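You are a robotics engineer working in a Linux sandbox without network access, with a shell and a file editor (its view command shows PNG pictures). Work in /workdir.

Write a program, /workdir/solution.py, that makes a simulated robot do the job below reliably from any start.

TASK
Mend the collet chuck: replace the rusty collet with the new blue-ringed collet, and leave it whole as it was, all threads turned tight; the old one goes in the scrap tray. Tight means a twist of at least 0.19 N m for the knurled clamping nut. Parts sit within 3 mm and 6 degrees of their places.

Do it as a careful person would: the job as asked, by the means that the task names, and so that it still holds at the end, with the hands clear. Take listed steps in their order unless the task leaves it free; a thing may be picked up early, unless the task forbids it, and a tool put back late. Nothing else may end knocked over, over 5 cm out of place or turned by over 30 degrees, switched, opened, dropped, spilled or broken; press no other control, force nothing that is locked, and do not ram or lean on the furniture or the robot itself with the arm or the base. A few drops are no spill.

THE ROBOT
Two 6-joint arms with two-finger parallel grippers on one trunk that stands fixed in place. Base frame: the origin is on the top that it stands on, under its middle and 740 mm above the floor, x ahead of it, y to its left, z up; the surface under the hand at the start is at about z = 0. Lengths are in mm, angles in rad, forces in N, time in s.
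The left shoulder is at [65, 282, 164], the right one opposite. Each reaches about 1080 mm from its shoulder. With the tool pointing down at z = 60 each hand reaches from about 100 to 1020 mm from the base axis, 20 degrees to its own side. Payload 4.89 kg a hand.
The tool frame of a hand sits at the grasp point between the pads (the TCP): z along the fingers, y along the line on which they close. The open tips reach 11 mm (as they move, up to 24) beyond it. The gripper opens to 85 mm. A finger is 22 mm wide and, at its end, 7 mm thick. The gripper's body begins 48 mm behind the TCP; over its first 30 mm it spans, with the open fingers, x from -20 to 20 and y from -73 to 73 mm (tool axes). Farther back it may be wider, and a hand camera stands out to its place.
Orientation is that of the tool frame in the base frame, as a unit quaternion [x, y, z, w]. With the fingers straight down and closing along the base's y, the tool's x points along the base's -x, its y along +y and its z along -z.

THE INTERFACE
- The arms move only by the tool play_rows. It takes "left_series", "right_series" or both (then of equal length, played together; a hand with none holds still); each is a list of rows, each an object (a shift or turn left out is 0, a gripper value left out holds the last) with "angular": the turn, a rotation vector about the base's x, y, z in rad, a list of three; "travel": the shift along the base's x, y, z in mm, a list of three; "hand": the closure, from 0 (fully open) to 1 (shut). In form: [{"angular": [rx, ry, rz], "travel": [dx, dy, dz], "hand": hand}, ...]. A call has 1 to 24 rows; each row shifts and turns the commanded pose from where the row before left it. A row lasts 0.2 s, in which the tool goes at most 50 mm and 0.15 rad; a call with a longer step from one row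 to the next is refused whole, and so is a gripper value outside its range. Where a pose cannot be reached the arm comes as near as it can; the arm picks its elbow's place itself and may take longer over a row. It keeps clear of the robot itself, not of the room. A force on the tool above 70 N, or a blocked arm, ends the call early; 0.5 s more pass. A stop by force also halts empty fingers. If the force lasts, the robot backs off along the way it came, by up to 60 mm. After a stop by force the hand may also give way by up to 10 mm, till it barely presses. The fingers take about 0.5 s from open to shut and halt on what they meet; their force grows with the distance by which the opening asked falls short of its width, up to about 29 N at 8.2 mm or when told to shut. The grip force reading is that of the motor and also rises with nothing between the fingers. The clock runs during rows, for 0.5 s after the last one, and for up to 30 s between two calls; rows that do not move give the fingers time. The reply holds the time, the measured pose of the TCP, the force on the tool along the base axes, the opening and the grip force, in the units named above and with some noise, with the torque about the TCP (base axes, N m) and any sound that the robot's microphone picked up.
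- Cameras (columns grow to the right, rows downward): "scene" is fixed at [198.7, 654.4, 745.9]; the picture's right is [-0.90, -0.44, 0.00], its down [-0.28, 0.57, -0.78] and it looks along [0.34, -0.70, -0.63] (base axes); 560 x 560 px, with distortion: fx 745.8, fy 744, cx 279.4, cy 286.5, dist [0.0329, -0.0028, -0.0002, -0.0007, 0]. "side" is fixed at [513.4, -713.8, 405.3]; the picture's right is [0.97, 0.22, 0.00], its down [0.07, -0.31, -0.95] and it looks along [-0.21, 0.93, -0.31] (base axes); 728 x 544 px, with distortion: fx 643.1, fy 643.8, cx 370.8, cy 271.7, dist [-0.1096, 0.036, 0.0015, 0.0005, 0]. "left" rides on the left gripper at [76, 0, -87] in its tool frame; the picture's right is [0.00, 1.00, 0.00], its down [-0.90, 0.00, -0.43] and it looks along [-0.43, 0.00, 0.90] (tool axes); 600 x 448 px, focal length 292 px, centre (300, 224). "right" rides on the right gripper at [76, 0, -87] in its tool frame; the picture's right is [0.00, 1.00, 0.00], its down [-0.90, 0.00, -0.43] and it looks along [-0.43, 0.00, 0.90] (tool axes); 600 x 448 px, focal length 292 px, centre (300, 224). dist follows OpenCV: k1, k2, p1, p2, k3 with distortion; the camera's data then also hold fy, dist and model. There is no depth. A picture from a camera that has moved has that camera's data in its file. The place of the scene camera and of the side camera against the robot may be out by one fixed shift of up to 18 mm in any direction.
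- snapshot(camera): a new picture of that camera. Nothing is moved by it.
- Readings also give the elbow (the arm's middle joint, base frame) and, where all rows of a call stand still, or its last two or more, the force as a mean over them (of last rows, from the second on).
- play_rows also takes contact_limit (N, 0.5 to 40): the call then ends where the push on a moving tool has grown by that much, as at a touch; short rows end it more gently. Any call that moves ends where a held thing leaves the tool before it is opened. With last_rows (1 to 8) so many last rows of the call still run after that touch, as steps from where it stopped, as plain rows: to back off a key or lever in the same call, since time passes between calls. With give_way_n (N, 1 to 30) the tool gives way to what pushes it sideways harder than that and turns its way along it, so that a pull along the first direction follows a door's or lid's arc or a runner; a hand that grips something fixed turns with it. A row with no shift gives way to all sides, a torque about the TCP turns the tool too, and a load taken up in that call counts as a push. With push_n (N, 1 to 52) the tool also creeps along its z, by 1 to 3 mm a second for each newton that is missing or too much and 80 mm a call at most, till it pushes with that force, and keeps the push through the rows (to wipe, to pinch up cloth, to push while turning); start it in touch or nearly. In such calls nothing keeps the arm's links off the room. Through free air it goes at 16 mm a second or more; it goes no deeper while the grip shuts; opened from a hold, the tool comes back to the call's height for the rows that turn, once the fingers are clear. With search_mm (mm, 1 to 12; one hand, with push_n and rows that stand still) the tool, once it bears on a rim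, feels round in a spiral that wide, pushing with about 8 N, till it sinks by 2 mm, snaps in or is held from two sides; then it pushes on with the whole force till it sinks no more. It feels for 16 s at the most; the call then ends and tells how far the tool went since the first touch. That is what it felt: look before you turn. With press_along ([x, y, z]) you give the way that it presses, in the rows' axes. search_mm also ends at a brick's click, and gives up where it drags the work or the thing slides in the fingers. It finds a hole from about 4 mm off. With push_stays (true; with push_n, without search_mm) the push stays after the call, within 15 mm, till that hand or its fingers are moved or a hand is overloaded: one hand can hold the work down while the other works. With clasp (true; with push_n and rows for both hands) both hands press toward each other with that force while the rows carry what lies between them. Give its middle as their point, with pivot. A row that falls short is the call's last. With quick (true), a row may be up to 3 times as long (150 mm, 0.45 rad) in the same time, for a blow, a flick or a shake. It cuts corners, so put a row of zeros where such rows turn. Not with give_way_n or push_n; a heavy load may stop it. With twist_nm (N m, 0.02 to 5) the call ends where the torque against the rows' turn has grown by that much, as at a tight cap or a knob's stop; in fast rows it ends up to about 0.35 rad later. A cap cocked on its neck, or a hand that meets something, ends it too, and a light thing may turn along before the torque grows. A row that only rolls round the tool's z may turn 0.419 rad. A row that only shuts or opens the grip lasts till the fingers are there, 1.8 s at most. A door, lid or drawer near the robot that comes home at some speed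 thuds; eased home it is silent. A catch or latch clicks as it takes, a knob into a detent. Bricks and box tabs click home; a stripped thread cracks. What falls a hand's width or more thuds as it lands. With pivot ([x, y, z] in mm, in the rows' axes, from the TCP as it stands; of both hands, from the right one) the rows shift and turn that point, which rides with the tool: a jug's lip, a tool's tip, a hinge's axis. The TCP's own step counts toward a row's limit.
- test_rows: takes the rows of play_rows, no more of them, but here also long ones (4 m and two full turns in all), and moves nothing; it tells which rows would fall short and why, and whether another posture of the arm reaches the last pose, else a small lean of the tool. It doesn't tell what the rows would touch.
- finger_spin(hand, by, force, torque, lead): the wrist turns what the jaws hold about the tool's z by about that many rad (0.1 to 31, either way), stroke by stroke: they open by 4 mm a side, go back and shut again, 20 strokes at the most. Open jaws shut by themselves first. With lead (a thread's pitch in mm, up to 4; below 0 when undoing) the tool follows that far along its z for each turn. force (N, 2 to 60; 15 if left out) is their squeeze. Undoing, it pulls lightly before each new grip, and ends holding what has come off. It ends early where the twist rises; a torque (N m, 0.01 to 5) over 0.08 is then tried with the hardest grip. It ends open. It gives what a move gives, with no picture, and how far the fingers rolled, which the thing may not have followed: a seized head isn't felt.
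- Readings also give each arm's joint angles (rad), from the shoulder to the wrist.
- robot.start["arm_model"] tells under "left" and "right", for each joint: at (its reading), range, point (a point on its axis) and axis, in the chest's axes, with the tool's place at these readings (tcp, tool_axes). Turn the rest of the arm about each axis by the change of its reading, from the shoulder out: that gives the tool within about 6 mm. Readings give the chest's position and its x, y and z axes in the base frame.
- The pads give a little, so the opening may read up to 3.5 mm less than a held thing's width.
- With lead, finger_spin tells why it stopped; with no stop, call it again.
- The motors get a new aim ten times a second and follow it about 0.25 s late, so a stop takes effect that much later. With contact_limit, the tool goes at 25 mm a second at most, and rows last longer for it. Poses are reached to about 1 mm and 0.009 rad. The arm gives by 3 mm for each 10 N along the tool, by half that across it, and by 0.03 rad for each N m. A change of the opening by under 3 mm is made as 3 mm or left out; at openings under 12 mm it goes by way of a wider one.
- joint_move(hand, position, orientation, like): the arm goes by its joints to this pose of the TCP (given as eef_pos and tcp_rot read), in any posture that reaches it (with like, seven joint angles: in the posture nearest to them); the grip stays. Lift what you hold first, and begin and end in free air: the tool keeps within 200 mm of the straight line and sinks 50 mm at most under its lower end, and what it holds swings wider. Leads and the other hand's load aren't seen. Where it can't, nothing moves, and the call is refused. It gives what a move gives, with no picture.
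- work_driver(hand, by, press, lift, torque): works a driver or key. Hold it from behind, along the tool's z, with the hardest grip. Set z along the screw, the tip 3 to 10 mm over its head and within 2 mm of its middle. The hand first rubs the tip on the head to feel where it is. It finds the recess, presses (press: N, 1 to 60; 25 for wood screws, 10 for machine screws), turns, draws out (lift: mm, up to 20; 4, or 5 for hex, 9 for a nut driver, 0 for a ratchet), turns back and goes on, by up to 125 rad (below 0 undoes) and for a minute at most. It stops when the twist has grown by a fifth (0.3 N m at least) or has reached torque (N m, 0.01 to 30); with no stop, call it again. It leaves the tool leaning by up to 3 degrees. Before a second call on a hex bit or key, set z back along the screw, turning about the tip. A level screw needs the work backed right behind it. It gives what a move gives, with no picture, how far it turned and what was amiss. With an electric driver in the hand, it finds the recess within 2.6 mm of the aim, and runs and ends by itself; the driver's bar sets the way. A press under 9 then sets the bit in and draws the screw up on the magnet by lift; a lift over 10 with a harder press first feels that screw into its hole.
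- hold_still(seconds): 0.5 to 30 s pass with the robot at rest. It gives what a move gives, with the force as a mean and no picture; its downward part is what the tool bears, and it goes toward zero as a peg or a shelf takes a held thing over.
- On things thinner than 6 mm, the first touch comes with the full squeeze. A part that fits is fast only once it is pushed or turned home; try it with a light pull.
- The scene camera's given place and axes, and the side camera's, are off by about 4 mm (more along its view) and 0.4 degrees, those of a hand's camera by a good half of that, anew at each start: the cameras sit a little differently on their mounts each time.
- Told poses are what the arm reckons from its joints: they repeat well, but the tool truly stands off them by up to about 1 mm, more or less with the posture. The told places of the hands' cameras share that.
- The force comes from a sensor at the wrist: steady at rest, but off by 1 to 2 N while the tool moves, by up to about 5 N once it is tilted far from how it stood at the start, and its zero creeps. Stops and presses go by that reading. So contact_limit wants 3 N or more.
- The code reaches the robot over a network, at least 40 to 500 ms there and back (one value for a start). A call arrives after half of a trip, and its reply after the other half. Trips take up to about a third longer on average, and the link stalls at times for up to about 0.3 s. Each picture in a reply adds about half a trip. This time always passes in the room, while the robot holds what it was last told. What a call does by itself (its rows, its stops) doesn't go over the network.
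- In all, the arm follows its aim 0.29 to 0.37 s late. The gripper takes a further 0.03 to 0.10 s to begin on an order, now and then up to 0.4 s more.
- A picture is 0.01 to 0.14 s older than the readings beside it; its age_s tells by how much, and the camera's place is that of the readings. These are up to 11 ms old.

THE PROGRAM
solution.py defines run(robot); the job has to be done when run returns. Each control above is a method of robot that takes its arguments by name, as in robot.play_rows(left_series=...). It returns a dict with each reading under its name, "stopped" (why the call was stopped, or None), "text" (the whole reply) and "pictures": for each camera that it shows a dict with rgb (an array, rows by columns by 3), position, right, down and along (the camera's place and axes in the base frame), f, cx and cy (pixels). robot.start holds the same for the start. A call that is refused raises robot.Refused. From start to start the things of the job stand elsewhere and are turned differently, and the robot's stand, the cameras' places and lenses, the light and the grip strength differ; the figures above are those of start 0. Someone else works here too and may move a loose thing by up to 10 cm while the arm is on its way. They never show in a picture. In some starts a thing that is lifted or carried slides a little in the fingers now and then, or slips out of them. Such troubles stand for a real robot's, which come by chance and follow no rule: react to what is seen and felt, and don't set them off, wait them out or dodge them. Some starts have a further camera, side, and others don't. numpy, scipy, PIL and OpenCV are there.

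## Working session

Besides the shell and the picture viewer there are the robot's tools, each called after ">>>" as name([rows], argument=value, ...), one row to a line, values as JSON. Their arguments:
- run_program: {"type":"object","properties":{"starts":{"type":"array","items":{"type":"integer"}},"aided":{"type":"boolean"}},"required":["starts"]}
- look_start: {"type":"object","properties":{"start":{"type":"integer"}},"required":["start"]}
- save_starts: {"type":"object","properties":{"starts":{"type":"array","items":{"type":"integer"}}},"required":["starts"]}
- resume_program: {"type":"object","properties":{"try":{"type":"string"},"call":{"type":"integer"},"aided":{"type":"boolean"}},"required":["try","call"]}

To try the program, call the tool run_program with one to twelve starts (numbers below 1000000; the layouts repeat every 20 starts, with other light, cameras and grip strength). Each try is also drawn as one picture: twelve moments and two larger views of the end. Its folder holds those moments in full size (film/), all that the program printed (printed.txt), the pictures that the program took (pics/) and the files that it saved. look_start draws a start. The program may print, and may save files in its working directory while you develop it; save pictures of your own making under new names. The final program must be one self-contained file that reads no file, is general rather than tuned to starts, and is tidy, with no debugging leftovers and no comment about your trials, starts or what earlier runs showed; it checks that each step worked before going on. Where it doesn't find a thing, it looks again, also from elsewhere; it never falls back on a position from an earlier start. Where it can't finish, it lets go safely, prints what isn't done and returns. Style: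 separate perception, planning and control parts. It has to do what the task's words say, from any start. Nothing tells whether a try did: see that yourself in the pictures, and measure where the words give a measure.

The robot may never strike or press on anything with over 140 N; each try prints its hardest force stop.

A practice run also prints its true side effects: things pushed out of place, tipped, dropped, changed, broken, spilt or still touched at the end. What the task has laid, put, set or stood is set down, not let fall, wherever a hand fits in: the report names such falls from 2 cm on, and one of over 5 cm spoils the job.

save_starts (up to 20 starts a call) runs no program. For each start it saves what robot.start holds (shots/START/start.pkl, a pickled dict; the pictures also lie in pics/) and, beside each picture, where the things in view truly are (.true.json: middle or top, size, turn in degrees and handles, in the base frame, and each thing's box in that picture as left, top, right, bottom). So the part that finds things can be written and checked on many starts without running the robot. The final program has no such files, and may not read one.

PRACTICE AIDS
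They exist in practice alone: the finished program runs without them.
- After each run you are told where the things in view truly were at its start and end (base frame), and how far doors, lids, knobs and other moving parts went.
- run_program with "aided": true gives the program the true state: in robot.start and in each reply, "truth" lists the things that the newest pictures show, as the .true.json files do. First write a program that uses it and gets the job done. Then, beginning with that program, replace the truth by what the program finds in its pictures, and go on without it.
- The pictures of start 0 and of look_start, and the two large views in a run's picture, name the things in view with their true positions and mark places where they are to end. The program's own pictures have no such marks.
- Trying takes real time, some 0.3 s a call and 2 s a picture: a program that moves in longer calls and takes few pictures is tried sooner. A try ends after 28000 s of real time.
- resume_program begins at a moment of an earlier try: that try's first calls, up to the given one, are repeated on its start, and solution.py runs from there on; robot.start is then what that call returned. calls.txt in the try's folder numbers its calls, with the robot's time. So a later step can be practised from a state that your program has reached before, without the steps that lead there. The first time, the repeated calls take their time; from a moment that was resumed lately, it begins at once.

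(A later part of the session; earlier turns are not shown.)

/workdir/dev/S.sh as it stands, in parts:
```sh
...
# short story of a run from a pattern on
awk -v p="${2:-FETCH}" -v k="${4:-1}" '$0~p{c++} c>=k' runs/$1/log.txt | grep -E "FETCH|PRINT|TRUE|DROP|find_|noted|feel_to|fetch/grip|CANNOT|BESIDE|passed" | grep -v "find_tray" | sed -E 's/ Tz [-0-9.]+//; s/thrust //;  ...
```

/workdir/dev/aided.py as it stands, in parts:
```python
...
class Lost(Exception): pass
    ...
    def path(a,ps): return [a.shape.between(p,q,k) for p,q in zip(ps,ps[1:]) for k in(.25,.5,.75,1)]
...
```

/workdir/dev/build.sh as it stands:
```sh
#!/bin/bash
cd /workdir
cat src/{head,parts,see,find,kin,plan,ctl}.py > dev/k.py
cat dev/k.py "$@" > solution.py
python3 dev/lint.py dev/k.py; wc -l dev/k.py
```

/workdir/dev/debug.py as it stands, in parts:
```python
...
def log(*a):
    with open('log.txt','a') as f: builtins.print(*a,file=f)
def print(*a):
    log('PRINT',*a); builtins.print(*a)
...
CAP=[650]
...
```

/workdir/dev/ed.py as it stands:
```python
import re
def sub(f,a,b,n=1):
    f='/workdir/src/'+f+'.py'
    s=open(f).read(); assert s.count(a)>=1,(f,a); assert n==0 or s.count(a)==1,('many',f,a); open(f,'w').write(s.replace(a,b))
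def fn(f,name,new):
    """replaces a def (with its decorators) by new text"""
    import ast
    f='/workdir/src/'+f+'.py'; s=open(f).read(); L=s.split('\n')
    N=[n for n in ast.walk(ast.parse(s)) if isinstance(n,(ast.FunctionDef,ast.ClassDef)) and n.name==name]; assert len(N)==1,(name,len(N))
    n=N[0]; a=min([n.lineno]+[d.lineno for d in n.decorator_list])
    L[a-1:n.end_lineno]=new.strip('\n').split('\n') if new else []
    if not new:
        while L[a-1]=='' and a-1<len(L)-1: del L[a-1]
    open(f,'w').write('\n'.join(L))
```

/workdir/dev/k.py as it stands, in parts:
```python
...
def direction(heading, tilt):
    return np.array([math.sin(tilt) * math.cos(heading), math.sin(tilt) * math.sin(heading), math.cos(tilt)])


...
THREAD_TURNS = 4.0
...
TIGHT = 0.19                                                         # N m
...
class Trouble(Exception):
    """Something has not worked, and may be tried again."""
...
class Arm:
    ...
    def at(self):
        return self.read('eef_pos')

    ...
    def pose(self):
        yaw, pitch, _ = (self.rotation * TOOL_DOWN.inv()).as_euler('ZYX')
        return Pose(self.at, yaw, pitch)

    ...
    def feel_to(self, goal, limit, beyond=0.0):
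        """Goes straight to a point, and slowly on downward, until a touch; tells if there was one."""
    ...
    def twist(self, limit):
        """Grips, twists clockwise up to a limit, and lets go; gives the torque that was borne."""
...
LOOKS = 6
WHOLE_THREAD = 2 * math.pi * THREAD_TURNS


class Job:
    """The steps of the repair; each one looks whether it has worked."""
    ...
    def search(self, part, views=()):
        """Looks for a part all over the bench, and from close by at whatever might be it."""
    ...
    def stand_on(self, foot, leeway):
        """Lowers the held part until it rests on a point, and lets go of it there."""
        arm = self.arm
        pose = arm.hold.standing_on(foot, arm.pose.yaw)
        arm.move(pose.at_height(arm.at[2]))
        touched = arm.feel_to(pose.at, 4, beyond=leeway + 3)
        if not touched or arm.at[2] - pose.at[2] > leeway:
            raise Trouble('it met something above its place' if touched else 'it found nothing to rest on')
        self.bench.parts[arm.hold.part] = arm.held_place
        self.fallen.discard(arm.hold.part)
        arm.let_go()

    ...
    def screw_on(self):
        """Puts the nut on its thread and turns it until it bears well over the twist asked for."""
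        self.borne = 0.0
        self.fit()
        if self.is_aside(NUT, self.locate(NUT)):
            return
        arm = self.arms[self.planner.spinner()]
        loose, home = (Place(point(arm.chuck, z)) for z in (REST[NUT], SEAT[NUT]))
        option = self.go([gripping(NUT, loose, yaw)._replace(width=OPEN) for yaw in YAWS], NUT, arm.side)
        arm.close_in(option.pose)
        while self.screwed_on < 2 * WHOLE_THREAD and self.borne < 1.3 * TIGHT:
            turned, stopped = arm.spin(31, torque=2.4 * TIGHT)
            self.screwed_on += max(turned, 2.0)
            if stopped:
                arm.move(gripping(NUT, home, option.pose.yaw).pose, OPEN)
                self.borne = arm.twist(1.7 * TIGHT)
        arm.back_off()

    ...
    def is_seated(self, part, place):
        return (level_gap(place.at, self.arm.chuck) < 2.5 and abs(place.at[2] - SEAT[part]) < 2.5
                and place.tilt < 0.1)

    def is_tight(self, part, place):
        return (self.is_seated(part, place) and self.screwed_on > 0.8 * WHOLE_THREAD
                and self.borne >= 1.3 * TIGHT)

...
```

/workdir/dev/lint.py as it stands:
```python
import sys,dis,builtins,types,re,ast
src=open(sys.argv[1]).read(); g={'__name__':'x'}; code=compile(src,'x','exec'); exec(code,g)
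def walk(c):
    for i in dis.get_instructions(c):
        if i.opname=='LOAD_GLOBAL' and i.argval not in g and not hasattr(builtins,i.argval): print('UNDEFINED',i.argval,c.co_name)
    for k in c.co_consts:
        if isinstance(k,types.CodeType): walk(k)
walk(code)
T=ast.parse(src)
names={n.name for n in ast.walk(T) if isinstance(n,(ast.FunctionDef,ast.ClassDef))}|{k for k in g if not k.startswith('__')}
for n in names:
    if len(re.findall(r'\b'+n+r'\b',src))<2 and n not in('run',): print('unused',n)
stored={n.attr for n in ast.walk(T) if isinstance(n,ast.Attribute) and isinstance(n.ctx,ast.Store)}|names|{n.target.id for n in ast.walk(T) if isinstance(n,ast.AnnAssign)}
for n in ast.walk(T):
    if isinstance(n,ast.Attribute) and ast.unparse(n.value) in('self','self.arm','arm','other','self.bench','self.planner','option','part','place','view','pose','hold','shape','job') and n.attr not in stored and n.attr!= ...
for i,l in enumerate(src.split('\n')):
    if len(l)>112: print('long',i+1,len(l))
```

>>> run_program(starts=[40,41,42,43,44,45,46,47,48,49,50,51])

```text
start 40: the program ran to its end; ended at 576 s after 194 calls; force stops 0; side effects: none; picture: runs/027_start40/film.png
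truly, at the start (base frame, mm): new blue-ringed collet middle [432.0, 78.0, 22.0], turned -166.0 degrees; brass thrust ring middle [320.0, 50.0, 94.0], turned -90.0 degrees; knurled clamping nut middle [320.0, 50.0, 85.0], turned -90.0 degrees; rusty collet middle [320.0, 50.0, 69.0], turned -90.0 degrees; scrap tray top [397.0, -104.0, 4.0], turned -79.0 degrees; leaflet middle [655.0, 150.0, 133.0], turned -99.0 degrees; new green-ringed collet middle [340.0, 236.0, 27.0], turned -90.0 degrees; new yellow-ringed collet middle [340.0, 364.0, 27.0], turned -90.0 degrees; scrap tray middle [397.0, -104.0, 15.0], turned -79.0 degrees
truly, at the end (base frame, mm): new blue-ringed collet middle [320.0, 50.0, 69.0], turned 172.0 degrees; brass thrust ring middle [321.0, 50.0, 94.0], turned -113.0 degrees; knurled clamping nut middle [320.0, 50.0, 85.0], turned -45.0 degrees; rusty collet middle [403.0, -103.0, 26.0], turned -113.0 degrees; scrap tray top [397.0, -104.0, 4.0], turned -79.0 degrees; new green-ringed collet middle [340.0, 236.0, 27.0], turned -90.0 degrees; scrap tray middle [397.0, -104.0, 15.0], turned -79.0 degrees; leaflet middle [655.0, 150.0, 133.0], turned -99.0 degrees; new yellow-ringed collet middle [340.0, 364.0, 27.0], turned -90.0 degrees
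Done: find the chuck, the scrap tray and the new collet.
Done: take off the nut.
Done: take off the thrust ring.
Done: put the rusty collet in the tray.
Done: put in the new collet.
Done: put on the thrust ring.
Done: put on the nut and tighten it.
The nut bore a twist of 0.42 N m.

start 41: the program ran to its end; ended at 540 s after 186 calls; force stops 0; side effects: none; picture: runs/027_start41/film.png
truly, at the start (base frame, mm): new blue-ringed collet middle [136.0, 147.0, 22.0], turned -158.0 degrees; brass thrust ring middle [320.0, 50.0, 94.0], turned -90.0 degrees; knurled clamping nut middle [320.0, 50.0, 85.0], turned -90.0 degrees; rusty collet middle [320.0, 50.0, 69.0], turned -90.0 degrees; scrap tray top [291.0, -218.0, 4.0], turned -118.0 degrees; leaflet middle [642.0, 39.0, 133.0], turned -86.0 degrees; new green-ringed collet middle [340.0, 236.0, 27.0], turned -90.0 degrees; new yellow-ringed collet middle [340.0, 364.0, 27.0], turned -90.0 degrees; scrap tray middle [291.0, -218.0, 15.0], turned -118.0 degrees
truly, at the end (base frame, mm): new blue-ringed collet middle [320.0, 50.0, 69.0], turned -157.0 degrees; brass thrust ring middle [319.0, 50.0, 94.0], turned -90.0 degrees; knurled clamping nut middle [320.0, 50.0, 85.0], turned 4.0 degrees; rusty collet middle [291.0, -215.0, 26.0], turned -113.0 degrees; scrap tray top [291.0, -218.0, 4.0], turned -118.0 degrees; new green-ringed collet middle [340.0, 236.0, 27.0], turned -90.0 degrees; leaflet middle [642.0, 39.0, 133.0], turned -86.0 degrees; scrap tray middle [291.0, -218.0, 15.0], turned -118.0 degrees; new yellow-ringed collet middle [340.0, 364.0, 27.0], turned -90.0 degrees
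Done: find the chuck, the scrap tray and the new collet.
Done: take off the nut.
Done: take off the thrust ring.
Done: put the rusty collet in the tray.
Done: put in the new collet.
Done: put on the thrust ring.
Done: put on the nut and tighten it.
The nut bore a twist of 0.42 N m.

start 42: the program ran to its end; ended at 548 s after 188 calls; force stops 0; side effects: none; picture: runs/027_start42/film.png
truly, at the start (base frame, mm): new blue-ringed collet middle [167.0, 64.0, 22.0], turned 103.0 degrees; brass thrust ring middle [320.0, 0.0, 94.0], turned -90.0 degrees; knurled clamping nut middle [320.0, 0.0, 85.0], turned -90.0 degrees; rusty collet middle [320.0, 0.0, 69.0], turned -90.0 degrees; scrap tray top [233.0, -177.0, 4.0], turned -133.0 degrees; leaflet middle [648.0, 111.0, 133.0], turned -100.0 degrees; new green-ringed collet middle [340.0, 186.0, 27.0], turned -90.0 degrees; new yellow-ringed collet middle [340.0, 314.0, 27.0], turned -90.0 degrees; scrap tray middle [233.0, -177.0, 15.0], turned -133.0 degrees
truly, at the end (base frame, mm): new blue-ringed collet middle [320.0, 0.0, 69.0], turned 103.0 degrees; brass thrust ring middle [320.0, 0.0, 94.0], turned -45.0 degrees; knurled clamping nut middle [320.0, 0.0, 85.0], turned 1.0 degrees; rusty collet middle [235.0, -177.0, 26.0], turned -113.0 degrees; scrap tray top [233.0, -177.0, 4.0], turned -133.0 degrees; new green-ringed collet middle [340.0, 186.0, 27.0], turned -90.0 degrees; scrap tray middle [233.0, -177.0, 15.0], turned -133.0 degrees; leaflet middle [648.0, 111.0, 133.0], turned -100.0 degrees; new yellow-ringed collet middle [340.0, 314.0, 27.0], turned -90.0 degrees
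Done: find the chuck, the scrap tray and the new collet.
Done: take off the nut.
Done: take off the thrust ring.
Done: put the rusty collet in the tray.
Done: put in the new collet.
Done: put on the thrust ring.
Done: put on the nut and tighten it.
The nut bore a twist of 0.33 N m.

start 43: the program ran to its end; ended at 595 s after 188 calls; force stops 0; side effects: none; picture: runs/027_start43/film.png
truly, at the start (base frame, mm): new blue-ringed collet middle [264.0, 285.0, 22.0], turned 158.0 degrees; brass thrust ring middle [320.0, 50.0, 94.0], turned -90.0 degrees; knurled clamping nut middle [320.0, 50.0, 85.0], turned -90.0 degrees; rusty collet middle [320.0, 50.0, 69.0], turned -90.0 degrees; scrap tray top [243.0, -128.0, 4.0], turned -103.0 degrees; masking tape middle [660.0, 570.0, 13.0], turned -72.0 degrees; leaflet middle [565.0, 145.0, 133.0], turned -108.0 degrees; new yellow-ringed collet middle [340.0, 364.0, 27.0], turned -90.0 degrees; new green-ringed collet middle [340.0, 236.0, 27.0], turned -90.0 degrees
truly, at the end (base frame, mm): new blue-ringed collet middle [320.0, 50.0, 69.0], turned 112.0 degrees; brass thrust ring middle [320.0, 50.0, 94.0], turned -92.0 degrees; knurled clamping nut middle [320.0, 50.0, 85.0], turned 108.0 degrees; rusty collet middle [243.0, -129.0, 26.0], turned -113.0 degrees; scrap tray top [243.0, -128.0, 4.0], turned -103.0 degrees; new green-ringed collet middle [340.0, 236.0, 27.0], turned -90.0 degrees; leaflet middle [565.0, 145.0, 133.0], turned -108.0 degrees; scrap tray middle [243.0, -128.0, 15.0], turned -103.0 degrees; new yellow-ringed collet middle [340.0, 364.0, 27.0], turned -90.0 degrees
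Done: find the chuck, the scrap tray and the new collet.
Done: take off the nut.
Done: take off the thrust ring.
Done: put the rusty collet in the tray.
Done: put in the new collet.
Done: put on the thrust ring.
Done: put on the nut and tighten it.
The nut bore a twist of 0.61 N m.

start 44: the program ran to its end; ended at 737 s after 234 calls; force stops 0; side effects: none; picture: runs/027_start44/film.png
truly, at the start (base frame, mm): new blue-ringed collet middle [98.0, 235.0, 22.0], turned -154.0 degrees; brass thrust ring middle [220.0, 100.0, 94.0], turned -90.0 degrees; knurled clamping nut middle [220.0, 100.0, 85.0], turned -90.0 degrees; rusty collet middle [220.0, 100.0, 69.0], turned -90.0 degrees; scrap tray top [204.0, -133.0, 4.0], turned -61.0 degrees; masking tape middle [560.0, 620.0, 13.0], turned -72.0 degrees; leaflet middle [497.0, 158.0, 133.0], turned -82.0 degrees; new yellow-ringed collet middle [240.0, 414.0, 27.0], turned -90.0 degrees; new green-ringed collet middle [240.0, 286.0, 27.0], turned -90.0 degrees; scrap tray middle [204.0, -133.0, 15.0], turned -61.0 degrees
truly, at the end (base frame, mm): new blue-ringed collet middle [220.0, 100.0, 69.0], turned 162.0 degrees; brass thrust ring middle [220.0, 100.0, 94.0], turned -90.0 degrees; knurled clamping nut middle [220.0, 100.0, 85.0], turned -44.0 degrees; rusty collet middle [203.0, -134.0, 26.0], turned -113.0 degrees; scrap tray top [204.0, -133.0, 4.0], turned -61.0 degrees; new green-ringed collet middle [240.0, 286.0, 27.0], turned -90.0 degrees; leaflet middle [497.0, 158.0, 133.0], turned -82.0 degrees; scrap tray middle [204.0, -133.0, 15.0], turned -61.0 degrees; new yellow-ringed collet middle [240.0, 414.0, 27.0], turned -90.0 degrees
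Done: find the chuck, the scrap tray and the new collet.
Done: take off the nut.
Done: take off the thrust ring.
Done: put the rusty collet in the tray.
Done: put in the new collet.
Done: put on the thrust ring.
Done: put on the nut and tighten it.
The nut bore a twist of 0.41 N m.

start 45: the program ran to its end; ended at 596 s after 196 calls; force stops 0; side effects: none; picture: runs/027_start45/film.png
truly, at the start (base frame, mm): new blue-ringed collet middle [299.0, 114.0, 22.0], turned -141.0 degrees; brass thrust ring middle [170.0, 0.0, 94.0], turned -90.0 degrees; knurled clamping nut middle [170.0, 0.0, 85.0], turned -90.0 degrees; scrap tray top [63.0, -184.0, 4.0], turned -117.0 degrees; leaflet middle [474.0, -11.0, 133.0], turned -79.0 degrees
truly, at the end (base frame, mm): new blue-ringed collet middle [170.0, 0.0, 69.0], turned -163.0 degrees; brass thrust ring middle [169.0, -1.0, 94.0], turned -87.0 degrees; knurled clamping nut middle [170.0, 0.0, 85.0], turned 86.0 degrees; rusty collet middle [62.0, -183.0, 26.0], turned -113.0 degrees; scrap tray top [63.0, -184.0, 4.0], turned -117.0 degrees; leaflet middle [474.0, -11.0, 133.0], turned -79.0 degrees; scrap tray middle [63.0, -184.0, 15.0], turned -117.0 degrees
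Done: find the chuck, the scrap tray and the new collet.
Done: take off the nut.
Done: take off the thrust ring.
Done: put the rusty collet in the tray.
Done: put in the new collet.
Done: put on the thrust ring.
Done: put on the nut and tighten it.
The nut bore a twist of 0.71 N m.

start 46: the program ran to its end; ended at 583 s after 202 calls; force stops 0; side effects: none; picture: runs/027_start46/film.png
truly, at the start (base frame, mm): new blue-ringed collet middle [344.0, -167.0, 22.0], turned 119.0 degrees; brass thrust ring middle [220.0, -100.0, 94.0], turned -90.0 degrees; knurled clamping nut middle [220.0, -100.0, 85.0], turned -90.0 degrees; scrap tray top [249.0, -386.0, 4.0], turned -98.0 degrees; leaflet middle [535.0, -118.0, 133.0], turned -103.0 degrees; scrap tray middle [249.0, -386.0, 15.0], turned -98.0 degrees; new green-ringed collet middle [240.0, 86.0, 27.0], turned -90.0 degrees
truly, at the end (base frame, mm): new blue-ringed collet middle [220.0, -100.0, 69.0], turned 119.0 degrees; brass thrust ring middle [220.0, -101.0, 94.0], turned -115.0 degrees; knurled clamping nut middle [220.0, -100.0, 85.0], turned -87.0 degrees; rusty collet middle [249.0, -391.0, 26.0], turned -68.0 degrees; scrap tray top [249.0, -386.0, 4.0], turned -98.0 degrees; new yellow-ringed collet middle [240.0, 214.0, 27.0], turned -90.0 degrees; new green-ringed collet middle [240.0, 86.0, 27.0], turned -90.0 degrees; leaflet middle [535.0, -118.0, 133.0], turned -103.0 degrees; scrap tray middle [249.0, -386.0, 15.0], turned -98.0 degrees
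Done: find the chuck, the scrap tray and the new collet.
Done: take off the nut.
Done: take off the thrust ring.
Done: put the rusty collet in the tray.
Done: put in the new collet.
Done: put on the thrust ring.
Done: put on the nut and tighten it.
The nut bore a twist of 0.28 N m.

start 47: the program ran to its end; ended at 589 s after 192 calls; force stops 0; side effects: none; picture: runs/027_start47/film.png
truly, at the start (base frame, mm): new blue-ringed collet middle [402.0, 97.0, 22.0], turned -132.0 degrees; brass thrust ring middle [270.0, -50.0, 94.0], turned -90.0 degrees; knurled clamping nut middle [270.0, -50.0, 85.0], turned -90.0 degrees; rusty collet middle [270.0, -50.0, 69.0], turned -90.0 degrees; scrap tray top [342.0, -255.0, 4.0], turned -112.0 degrees; leaflet middle [593.0, -171.0, 133.0], turned -88.0 degrees; new green-ringed collet middle [290.0, 136.0, 27.0], turned -90.0 degrees; new yellow-ringed collet middle [290.0, 264.0, 27.0], turned -90.0 degrees; scrap tray middle [342.0, -255.0, 15.0], turned -112.0 degrees; masking tape middle [610.0, 470.0, 13.0], turned -72.0 degrees
truly, at the end (base frame, mm): new blue-ringed collet middle [270.0, -50.0, 69.0], turned -154.0 degrees; brass thrust ring middle [269.0, -50.0, 94.0], turned -135.0 degrees; knurled clamping nut middle [270.0, -50.0, 85.0], turned 31.0 degrees; rusty collet middle [346.0, -256.0, 26.0], turned -90.0 degrees; scrap tray top [342.0, -255.0, 4.0], turned -112.0 degrees; new green-ringed collet middle [290.0, 136.0, 27.0], turned -90.0 degrees; scrap tray middle [342.0, -255.0, 15.0], turned -112.0 degrees; leaflet middle [593.0, -171.0, 133.0], turned -88.0 degrees; new yellow-ringed collet middle [290.0, 264.0, 27.0], turned -90.0 degrees
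Done: find the chuck, the scrap tray and the new collet.
Done: take off the nut.
Done: take off the thrust ring.
Done: put the rusty collet in the tray.
Done: put in the new collet.
Done: put on the thrust ring.
Done: put on the nut and tighten it.
The nut bore a twist of 0.40 N m.

start 48: the program ran to its end; ended at 601 s after 195 calls; force stops 0; side effects: none; picture: runs/027_start48/film.png
truly, at the start (base frame, mm): new blue-ringed collet middle [209.0, 154.0, 22.0], turned -36.0 degrees; brass thrust ring middle [320.0, -100.0, 94.0], turned -90.0 degrees; knurled clamping nut middle [320.0, -100.0, 85.0], turned -90.0 degrees; rusty collet middle [320.0, -100.0, 69.0], turned -90.0 degrees; scrap tray top [307.0, -278.0, 4.0], turned -86.0 degrees; leaflet middle [585.0, -199.0, 133.0], turned -96.0 degrees; scrap tray middle [307.0, -278.0, 15.0], turned -86.0 degrees; new yellow-ringed collet middle [340.0, 214.0, 27.0], turned -90.0 degrees
truly, at the end (base frame, mm): new blue-ringed collet middle [320.0, -100.0, 69.0], turned -30.0 degrees; brass thrust ring middle [320.0, -100.0, 94.0], turned -115.0 degrees; knurled clamping nut middle [320.0, -100.0, 85.0], turned -12.0 degrees; rusty collet middle [305.0, -280.0, 26.0], turned -113.0 degrees; scrap tray top [307.0, -278.0, 4.0], turned -86.0 degrees; new green-ringed collet middle [340.0, 86.0, 27.0], turned -90.0 degrees; scrap tray middle [307.0, -278.0, 15.0], turned -86.0 degrees; leaflet middle [585.0, -199.0, 133.0], turned -96.0 degrees; new yellow-ringed collet middle [340.0, 214.0, 27.0], turned -90.0 degrees
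Done: find the chuck, the scrap tray and the new collet.
Done: take off the nut.
Done: take off the thrust ring.
Done: put the rusty collet in the tray.
Done: put in the new collet.
Done: put on the thrust ring.
Done: put on the nut and tighten it.
The nut bore a twist of 0.34 N m.

start 49: the program ran to its end; ended at 645 s after 197 calls; force stops 0; side effects: none; picture: runs/027_start49/film.png
truly, at the start (base frame, mm): new blue-ringed collet middle [375.0, 50.0, 22.0], turned 42.0 degrees; brass thrust ring middle [270.0, -50.0, 94.0], turned -90.0 degrees; knurled clamping nut middle [270.0, -50.0, 85.0], turned -90.0 degrees; rusty collet middle [270.0, -50.0, 69.0], turned -90.0 degrees; scrap tray top [186.0, -264.0, 4.0], turned -104.0 degrees; leaflet middle [563.0, -133.0, 133.0], turned -85.0 degrees; new green-ringed collet middle [290.0, 136.0, 27.0], turned -90.0 degrees; new yellow-ringed collet middle [290.0, 264.0, 27.0], turned -90.0 degrees
truly, at the end (base frame, mm): new blue-ringed collet middle [270.0, -50.0, 69.0], turned 42.0 degrees; brass thrust ring middle [270.0, -50.0, 94.0], turned -67.0 degrees; knurled clamping nut middle [270.0, -50.0, 85.0], turned 19.0 degrees; rusty collet middle [184.0, -265.0, 26.0], turned -113.0 degrees; scrap tray top [186.0, -264.0, 4.0], turned -104.0 degrees; scrap tray middle [186.0, -264.0, 15.0], turned -104.0 degrees; new green-ringed collet middle [290.0, 136.0, 27.0], turned -90.0 degrees; leaflet middle [563.0, -133.0, 133.0], turned -85.0 degrees
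Done: find the chuck, the scrap tray and the new collet.
Done: take off the nut.
Done: take off the thrust ring.
Done: put the rusty collet in the tray.
Done: put in the new collet.
Done: put on the thrust ring.
Done: put on the nut and tighten it.
The nut bore a twist of 0.39 N m.

start 50: the program ran to its end; ended at 624 s after 221 calls; force stops 0; side effects: none; picture: runs/027_start50/film.png
truly, at the start (base frame, mm): new blue-ringed collet middle [188.0, 355.0, 22.0], turned 125.0 degrees; brass thrust ring middle [270.0, 100.0, 94.0], turned -90.0 degrees; knurled clamping nut middle [270.0, 100.0, 85.0], turned -90.0 degrees; rusty collet middle [270.0, 100.0, 69.0], turned -90.0 degrees; scrap tray top [382.0, -210.0, 4.0], turned -122.0 degrees; masking tape middle [610.0, 620.0, 13.0], turned -72.0 degrees; leaflet middle [545.0, 160.0, 133.0], turned -100.0 degrees; scrap tray middle [382.0, -210.0, 15.0], turned -122.0 degrees; new yellow-ringed collet middle [290.0, 414.0, 27.0], turned -90.0 degrees
truly, at the end (base frame, mm): new blue-ringed collet middle [270.0, 100.0, 69.0], turned 36.0 degrees; brass thrust ring middle [270.0, 100.0, 94.0], turned -135.0 degrees; knurled clamping nut middle [270.0, 100.0, 85.0], turned -23.0 degrees; rusty collet middle [383.0, -209.0, 26.0], turned -113.0 degrees; scrap tray top [382.0, -210.0, 4.0], turned -122.0 degrees; new green-ringed collet middle [290.0, 286.0, 27.0], turned -90.0 degrees; leaflet middle [545.0, 160.0, 133.0], turned -100.0 degrees; scrap tray middle [382.0, -210.0, 15.0], turned -122.0 degrees; new yellow-ringed collet middle [290.0, 414.0, 27.0], turned -90.0 degrees
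Done: find the chuck, the scrap tray and the new collet.
Done: take off the nut.
Done: take off the thrust ring.
Done: put the rusty collet in the tray.
Done: put in the new collet.
Done: put on the thrust ring.
Done: put on the nut and tighten it.
The nut bore a twist of 0.33 N m.

start 51: the program ran to its end; ended at 633 s after 211 calls; force stops 0; side effects: none; picture: runs/027_start51/film.png
truly, at the start (base frame, mm): new blue-ringed collet middle [423.0, 299.0, 22.0], turned 60.0 degrees; brass thrust ring middle [320.0, 50.0, 94.0], turned -90.0 degrees; knurled clamping nut middle [320.0, 50.0, 85.0], turned -90.0 degrees; scrap tray top [241.0, -149.0, 4.0], turned -59.0 degrees; leaflet middle [536.0, 4.0, 133.0], turned -91.0 degrees; new yellow-ringed collet middle [340.0, 364.0, 27.0], turned -90.0 degrees; new green-ringed collet middle [340.0, 236.0, 27.0], turned -90.0 degrees; masking tape middle [660.0, 570.0, 13.0], turned -72.0 degrees
truly, at the end (base frame, mm): new blue-ringed collet middle [319.0, 50.0, 69.0], turned 37.0 degrees; brass thrust ring middle [319.0, 50.0, 94.0], turned -45.0 degrees; knurled clamping nut middle [320.0, 50.0, 85.0], turned -20.0 degrees; rusty collet middle [245.0, -152.0, 26.0], turned -135.0 degrees; scrap tray top [241.0, -149.0, 4.0], turned -59.0 degrees; leaflet middle [536.0, 4.0, 133.0], turned -91.0 degrees; new green-ringed collet middle [340.0, 236.0, 27.0], turned -90.0 degrees; scrap tray middle [241.0, -149.0, 15.0], turned -59.0 degrees; new yellow-ringed collet middle [340.0, 364.0, 27.0], turned -90.0 degrees
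Done: find the chuck, the scrap tray and the new collet.
Done: take off the nut.
Done: take off the thrust ring.
Done: put the rusty collet in the tray.
The new collet: it met something above its place.
Done: put in the new collet.
Done: put on the thrust ring.
Done: put on the nut and tighten it.
The nut bore a twist of 0.34 N m.
```

```bash
cd /workdir; awk '/FETCH new collet/{c=1} c' runs/027_start51/log.txt | grep -v LOOK | sed -E 's/ Tz [-0-9.]+//; s/ +/ /g' | cut -c1-135 | head -36
```

```text
FETCH new collet at call 121
123 l go/travel/move 363.7 [244.9, -152.4, 167.6] -0.79 0.01 F [0.0, -1.1, 0.0] w 54.2 
124 l go/travel/move 369.4 [424.0, 297.8, 168.0] -0.0 -0.01 F [-0.3, -0.7, 0.3] w 54.2 
125 l go/travel/move 370.6 [422.8, 300.1, 167.7] 0.01 -0.01 F [0.0, -1.0, 0.0] w 54.2 
126 l go/travel/move 372.2 [423.6, 299.0, 112.0] -0.0 0.0 F [0.1, -0.8, 0.5] w 54.2 
 find_loose new collet [423.1, 299.7, 22.0] tilt 0.00 fit 0.61 col 0.90 (0.3s)
128 l reach_for/close_in/feel_to 376.1 [423.3, 300.1, 56.1] -0.0 0.0 F [0.0, -0.7, 0.4] w 54.2 
 find_loose new collet [423.4, 299.5, 22.0] tilt 0.00 fit 0.61 col 0.98 (0.2s)
130 l fetch/fetch/grip 378.5 [423.3, 300.4, 56.3] -0.0 0.0 F [-0.7, -1.2, 0.0] w 32.9 
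132 l go/travel/move 381.6 [423.1, 299.8, 149.4] -0.0 0.0 F [-0.4, -0.5, -1.8] w 32.9 
133 l go/travel/move 387.2 [320.1, 51.7, 149.3] -0.78 0.0 F [1.0, 0.1, -1.7] w 32.9 
134 l go/travel/move 388.7 [317.9, 50.9, 144.7] -0.79 -0.0 F [0.3, -0.9, -2.0] w 32.9 
 find_held new collet [318.3, 50.6, 110.7] tilt 0.01 fit 0.58 d [0.1, -0.1, 0.1] col 0.99 (0.5s)
136 l fit/stand_on/move 391.0 [318.5, 50.4, 145.5] -0.79 -0.0 F [0.1, -0.6, -2.4] w 32.9 
137 l fit/stand_on/feel_to 393.9 [318.9, 51.0, 107.8] -0.79 -0.0 F [0.7, -0.9, -1.5] w 32.9 stopped in row 11 (left hand): the force on
PRINT The new collet: it met something above its place.
138 l recover/back_off/move 395.9 [318.7, 51.5, 162.7] -0.79 -0.0 F [-0.4, -0.9, -1.9] w 32.9 
140 l go/travel/move 400.9 [369.7, -99.3, 148.6] -0.79 -0.02 F [0.3, -0.4, -1.4] w 32.9 
141 l go/travel/move 402.5 [368.9, -98.8, 119.0] -0.79 -0.01 F [0.0, -0.6, -1.8] w 32.9 
 find_held new collet [369.2, -99.0, 84.5] tilt 0.02 fit 0.63 d [-0.2, 0.3, -0.5] col 0.99 (0.5s)
 is_bare True (0.0s)
143 l set_aside/stand_on/move 404.8 [370.0, -99.3, 118.5] -0.79 0.01 F [0.2, -0.7, -1.1] w 32.9 
144 l set_aside/stand_on/feel_to 409.4 [368.5, -100.1, 56.3] -0.79 0.01 F [-1.8, 0.9, 5.4] w 32.9 stopped in row 19 (left hand): the fo
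145 l stand_on/let_go/grip 411.0 [368.5, -100.1, 56.3] -0.79 0.01 F [0.0, -0.8, 0.5] w 54.2 
146 l let_go/back_off/move 413.0 [368.3, -100.1, 111.2] -0.79 0.01 F [0.3, -0.3, -0.5] w 54.2 
 find_loose new collet [367.6, -99.5, 22.0] tilt 0.00 fit 0.67 col 0.96 (0.3s)
FETCH new collet at call 147
149 l go/travel/move 415.5 [368.3, -100.0, 111.1] -0.78 0.0 F [-0.1, -0.9, -0.3] w 54.2 
 find_loose new collet [367.8, -99.5, 22.0] tilt 0.00 fit 0.65 col 0.97 (0.2s)
151 l reach_for/close_in/feel_to 419.2 [368.1, -99.6, 56.0] -0.78 0.0 F [0.1, -0.4, 0.1] w 54.2 
 find_loose new collet [367.8, -99.3, 22.0] tilt 0.00 fit 0.61 col 1.00 (0.3s)
153 l fetch/fetch/grip 421.7 [368.2, -99.6, 56.3] -0.78 0.0 F [-0.1, -0.4, 0.4] w 32.9 
155 l go/travel/move 424.8 [367.8, -99.6, 149.3] -0.78 0.0 F [0.2, -0.7, -2.0] w 32.9 
156 l go/travel/move 428.7 [319.5, 50.1, 148.8] -0.39 -0.0 F [0.5, -0.9, -2.3] w 32.9 
157 l go/travel/move 430.1 [319.8, 50.8, 144.8] -0.39 -0.0 F [0.3, -0.9, -1.4] w 32.9 
 find_held new collet [320.3, 51.1, 109.5] tilt 0.00 fit 0.59 d [0.8, 0.2, -1.3] col 1.00 (0.5s)
```

```bash
cd /workdir; grep calibrate runs/027_start51/log.txt | cut -c1-200; python3 - <<'E'
import glob,re,numpy as np
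rows={}
for f in sorted(glob.glob('runs/02[037]_start*/log.txt')):
    part=None; last=None
    for l in open(f):
        if l.startswith('FETCH'): part=l.split(' at ')[0][6:]
        m=re.search(r'fit/stand_on/feel_to \S+ (\[.*?\]) \S+ (\S+) F (\[.*?\])',l)
        if m: rows.setdefault(part,[]).append((eval(m[1])[2],float(m[2]),eval(m[3])[2]))
for p,r in rows.items():
    print(p,[ (z,f) for z,pi,f in sorted(r) if abs(pi)<.1][-6:], 'n',len(r),'median',np.median([z for z,_,_ in r]))
E
grep -h "PRINT The" runs/0{16,20,23,27}_start*/log.txt | grep -v "bore a twist" | sort | uniq -c
```

```text
      calibrate  [[0.1437, -1.4216, -1.1538, -0.0007, -0.0019, -0.0008], [320.0125, 50.2906]]  (0.4s)
      calibrate  [[-2.4442, 0.6274, -4.4235, -0.0047, 0.0014, 0.0003], [319.0151, 50.5836]]  (0.4s)
new collet [(104.1, -1.0), (104.2, -1.5), (104.4, -1.5), (105.4, -1.7), (105.8, -0.8), (107.8, -1.5)] n 33 median 103.7
thrust ring [(113.0, 0.8), (113.1, 1.3), (113.2, 0.5), (113.2, 2.0), (113.3, 2.2), (113.6, 0.4)] n 31 median 112.7
nut [(102.2, -2.0), (102.2, -2.7), (102.3, -2.8), (102.5, -2.7), (102.7, -3.0), (106.8, -2.5)] n 31 median 101.7
      1 PRINT The new collet: it met something above its place.
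      1 PRINT The new collet: it slipped out of the fingers.
      1 PRINT The nut is left where it fell.
      3 PRINT The nut: it slipped out of the fingers.
      3 PRINT The rusty collet: it slipped out of the fingers.
      1 PRINT The thrust ring is left where it fell.
      7 PRINT The thrust ring: it slipped out of the fingers.
      1 PRINT The thrust ring: no hand can get there.
```

```bash
cd /workdir; python3 - <<'E'
import sys; sys.path.insert(0,'dev')
from ed import *
sub('ctl','''        touched = arm.feel_to(pose.at, 4, beyond=leeway + 3)
        if not touched or arm.at[2] - pose.at[2] > leeway:
            raise Trouble('it met something above its place' if touched else 'it found nothing to rest on')
''','''        for push in (4, 8):     # the firmer push takes it past a rub on the way in
            if not arm.feel_to(pose.at, push, beyond=leeway + 3):
                raise Trouble('it found nothing to rest on')
            if arm.at[2] - pose.at[2] < leeway:
                break
        else:
            raise Trouble('it met something above its place')
''')
sub('ctl','WHOLE_THREAD = 2 * math.pi * THREAD_TURNS\n','WHOLE_THREAD = 2 * math.pi * THREAD_TURNS\nPROOF = 1.3 * TIGHT     # the twist that the nut has to be felt to bear\n')
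sub('ctl','self.borne < 1.3 * TIGHT','self.borne < PROOF')
sub('ctl','arm.twist(1.7 * TIGHT)','arm.twist(1.2 * PROOF)')
sub('ctl','''        return (self.is_seated(part, place) and self.screwed_on > 0.8 * WHOLE_THREAD
                and self.borne >= 1.3 * TIGHT)''','''        return self.is_seated(part, place) and self.screwed_on > 0.8 * WHOLE_THREAD and self.borne >= PROOF''')
E
cat > dev/probe.py <<'E'

import random
_survey=Job.survey
def survey(s):
    _survey(s); r=random.Random(str(s.arm.robot.start['left_eef_pos'])); a=r.uniform(-2.6,0.3); d=r.uniform(60,100)
    s.bench.tray=s.bench.tray._replace(at=s.bench.tray.at+d*direction(a,math.pi/2)); builtins.print('believed tray',s.bench.tray.at.round())
Job.survey=survey
_steps=Job.steps
Job.steps=lambda s:_steps(s)[:4]
CAP[0]=300
E
dev/build.sh dev/debug.py dev/probe.py
```

```text
ATTR? sum 516
1646 dev/k.py
```

>>> run_program(starts=[1,5,9,16], aided=true)

```text
start 1: the program ran to its end; ended at 389 s after 128 calls; force stops 0; side effects: none; picture: runs/028_start1/film.png
truly, at the start (base frame, mm): new blue-ringed collet middle [136.0, 147.0, 22.0], turned -158.0 degrees; brass thrust ring middle [320.0, 50.0, 94.0], turned -90.0 degrees; knurled clamping nut middle [320.0, 50.0, 85.0], turned -90.0 degrees; rusty collet middle [320.0, 50.0, 69.0], turned -90.0 degrees; scrap tray top [291.0, -218.0, 4.0], turned -118.0 degrees; leaflet middle [642.0, 39.0, 133.0], turned -86.0 degrees; scrap tray middle [291.0, -218.0, 15.0], turned -118.0 degrees; new yellow-ringed collet middle [340.0, 364.0, 27.0], turned -90.0 degrees; new green-ringed collet middle [340.0, 236.0, 27.0], turned -90.0 degrees; masking tape middle [660.0, 570.0, 13.0], turned -72.0 degrees
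truly, at the end (base frame, mm): new blue-ringed collet middle [136.0, 147.0, 22.0], turned -158.0 degrees; brass thrust ring middle [226.0, 206.0, 5.0], turned -135.0 degrees; knurled clamping nut middle [191.0, -64.0, 19.0], turned -13.0 degrees; rusty collet middle [292.0, -217.0, 26.0], turned -135.0 degrees; scrap tray top [291.0, -218.0, 4.0], turned -118.0 degrees; scrap tray middle [291.0, -218.0, 15.0], turned -118.0 degrees; leaflet middle [642.0, 39.0, 133.0], turned -86.0 degrees
believed tray [ 239. -286.    4.]
Done: find the chuck, the scrap tray and the new collet.
Done: take off the nut.
Done: take off the thrust ring.
Done: put the rusty collet in the tray.
The nut bore a twist of 0.00 N m.

start 5: the program ran to its end; ended at 339 s after 123 calls; force stops 0; side effects: none; picture: runs/028_start5/film.png
truly, at the start (base frame, mm): new blue-ringed collet middle [299.0, 114.0, 22.0], turned -141.0 degrees; brass thrust ring middle [170.0, 0.0, 94.0], turned -90.0 degrees; knurled clamping nut middle [170.0, 0.0, 85.0], turned -90.0 degrees; rusty collet middle [170.0, 0.0, 69.0], turned -90.0 degrees; scrap tray top [63.0, -184.0, 4.0], turned -117.0 degrees; leaflet middle [474.0, -11.0, 133.0], turned -79.0 degrees
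truly, at the end (base frame, mm): new blue-ringed collet middle [299.0, 114.0, 22.0], turned -141.0 degrees; brass thrust ring middle [99.0, 134.0, 5.0], turned -67.0 degrees; knurled clamping nut middle [298.0, -118.0, 19.0], turned 31.0 degrees; rusty collet middle [64.0, -185.0, 26.0], turned -91.0 degrees; scrap tray top [63.0, -184.0, 4.0], turned -117.0 degrees; new green-ringed collet middle [190.0, 186.0, 27.0], turned -90.0 degrees; scrap tray middle [63.0, -184.0, 15.0], turned -117.0 degrees; new yellow-ringed collet middle [190.0, 314.0, 27.0], turned -90.0 degrees
believed tray [ 141. -212.    4.]
Done: find the chuck, the scrap tray and the new collet.
Done: take off the nut.
Done: take off the thrust ring.
Done: put the rusty collet in the tray.
The nut bore a twist of 0.00 N m.

start 9: the program ran to its end; ended at 373 s after 126 calls; force stops 0; side effects: none; picture: runs/028_start9/film.png
truly, at the start (base frame, mm): new blue-ringed collet middle [375.0, 50.0, 22.0], turned 42.0 degrees; brass thrust ring middle [270.0, -50.0, 94.0], turned -90.0 degrees; knurled clamping nut middle [270.0, -50.0, 85.0], turned -90.0 degrees; scrap tray top [186.0, -264.0, 4.0], turned -104.0 degrees; new green-ringed collet middle [290.0, 136.0, 27.0], turned -90.0 degrees; leaflet middle [563.0, -133.0, 133.0], turned -85.0 degrees; new yellow-ringed collet middle [290.0, 264.0, 27.0], turned -90.0 degrees
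truly, at the end (base frame, mm): new blue-ringed collet middle [375.0, 50.0, 22.0], turned 42.0 degrees; brass thrust ring middle [370.0, -191.0, 5.0], turned -114.0 degrees; knurled clamping nut middle [154.0, 81.0, 19.0], turned 2.0 degrees; rusty collet middle [207.0, -265.0, 26.0], turned -90.0 degrees; scrap tray top [186.0, -264.0, 4.0], turned -104.0 degrees; scrap tray middle [186.0, -264.0, 15.0], turned -104.0 degrees
believed tray [ 259. -326.    4.]
Done: find the chuck, the scrap tray and the new collet.
Done: take off the nut.
Done: take off the thrust ring.
Done: put the rusty collet in the tray.
The nut bore a twist of 0.00 N m.

start 16: the program ran to its end; ended at 389 s after 126 calls; force stops 0; side effects: none; picture: runs/028_start16/film.png
truly, at the start (base frame, mm): new blue-ringed collet middle [238.0, 90.0, 22.0], turned 87.0 degrees; brass thrust ring middle [320.0, -100.0, 94.0], turned -90.0 degrees; knurled clamping nut middle [320.0, -100.0, 85.0], turned -90.0 degrees; rusty collet middle [320.0, -100.0, 69.0], turned -90.0 degrees; scrap tray top [448.0, -353.0, 4.0], turned -93.0 degrees; leaflet middle [547.0, -13.0, 133.0], turned -95.0 degrees; scrap tray middle [448.0, -353.0, 15.0], turned -93.0 degrees; new green-ringed collet middle [340.0, 86.0, 27.0], turned -90.0 degrees
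truly, at the end (base frame, mm): new blue-ringed collet middle [238.0, 90.0, 22.0], turned 87.0 degrees; brass thrust ring middle [155.0, -119.0, 5.0], turned -115.0 degrees; knurled clamping nut middle [280.0, -262.0, 19.0], turned 3.0 degrees; rusty collet middle [448.0, -352.0, 26.0], turned -131.0 degrees; scrap tray top [448.0, -353.0, 4.0], turned -93.0 degrees; new yellow-ringed collet middle [340.0, 214.0, 27.0], turned -90.0 degrees; scrap tray middle [448.0, -353.0, 15.0], turned -93.0 degrees; new green-ringed collet middle [340.0, 86.0, 27.0], turned -90.0 degrees; leaflet middle [547.0, -13.0, 133.0], turned -95.0 degrees
believed tray [ 483. -423.    4.]
Done: find the chuck, the scrap tray and the new collet.
Done: take off the nut.
Done: take off the thrust ring.
Done: put the rusty collet in the tray.
The nut bore a twist of 0.00 N m.
```

```bash
cd /workdir; cp -r src dev/src_028; dev/build.sh dev/debug.py
```

```text
ATTR? sum 516
1646 dev/k.py
```

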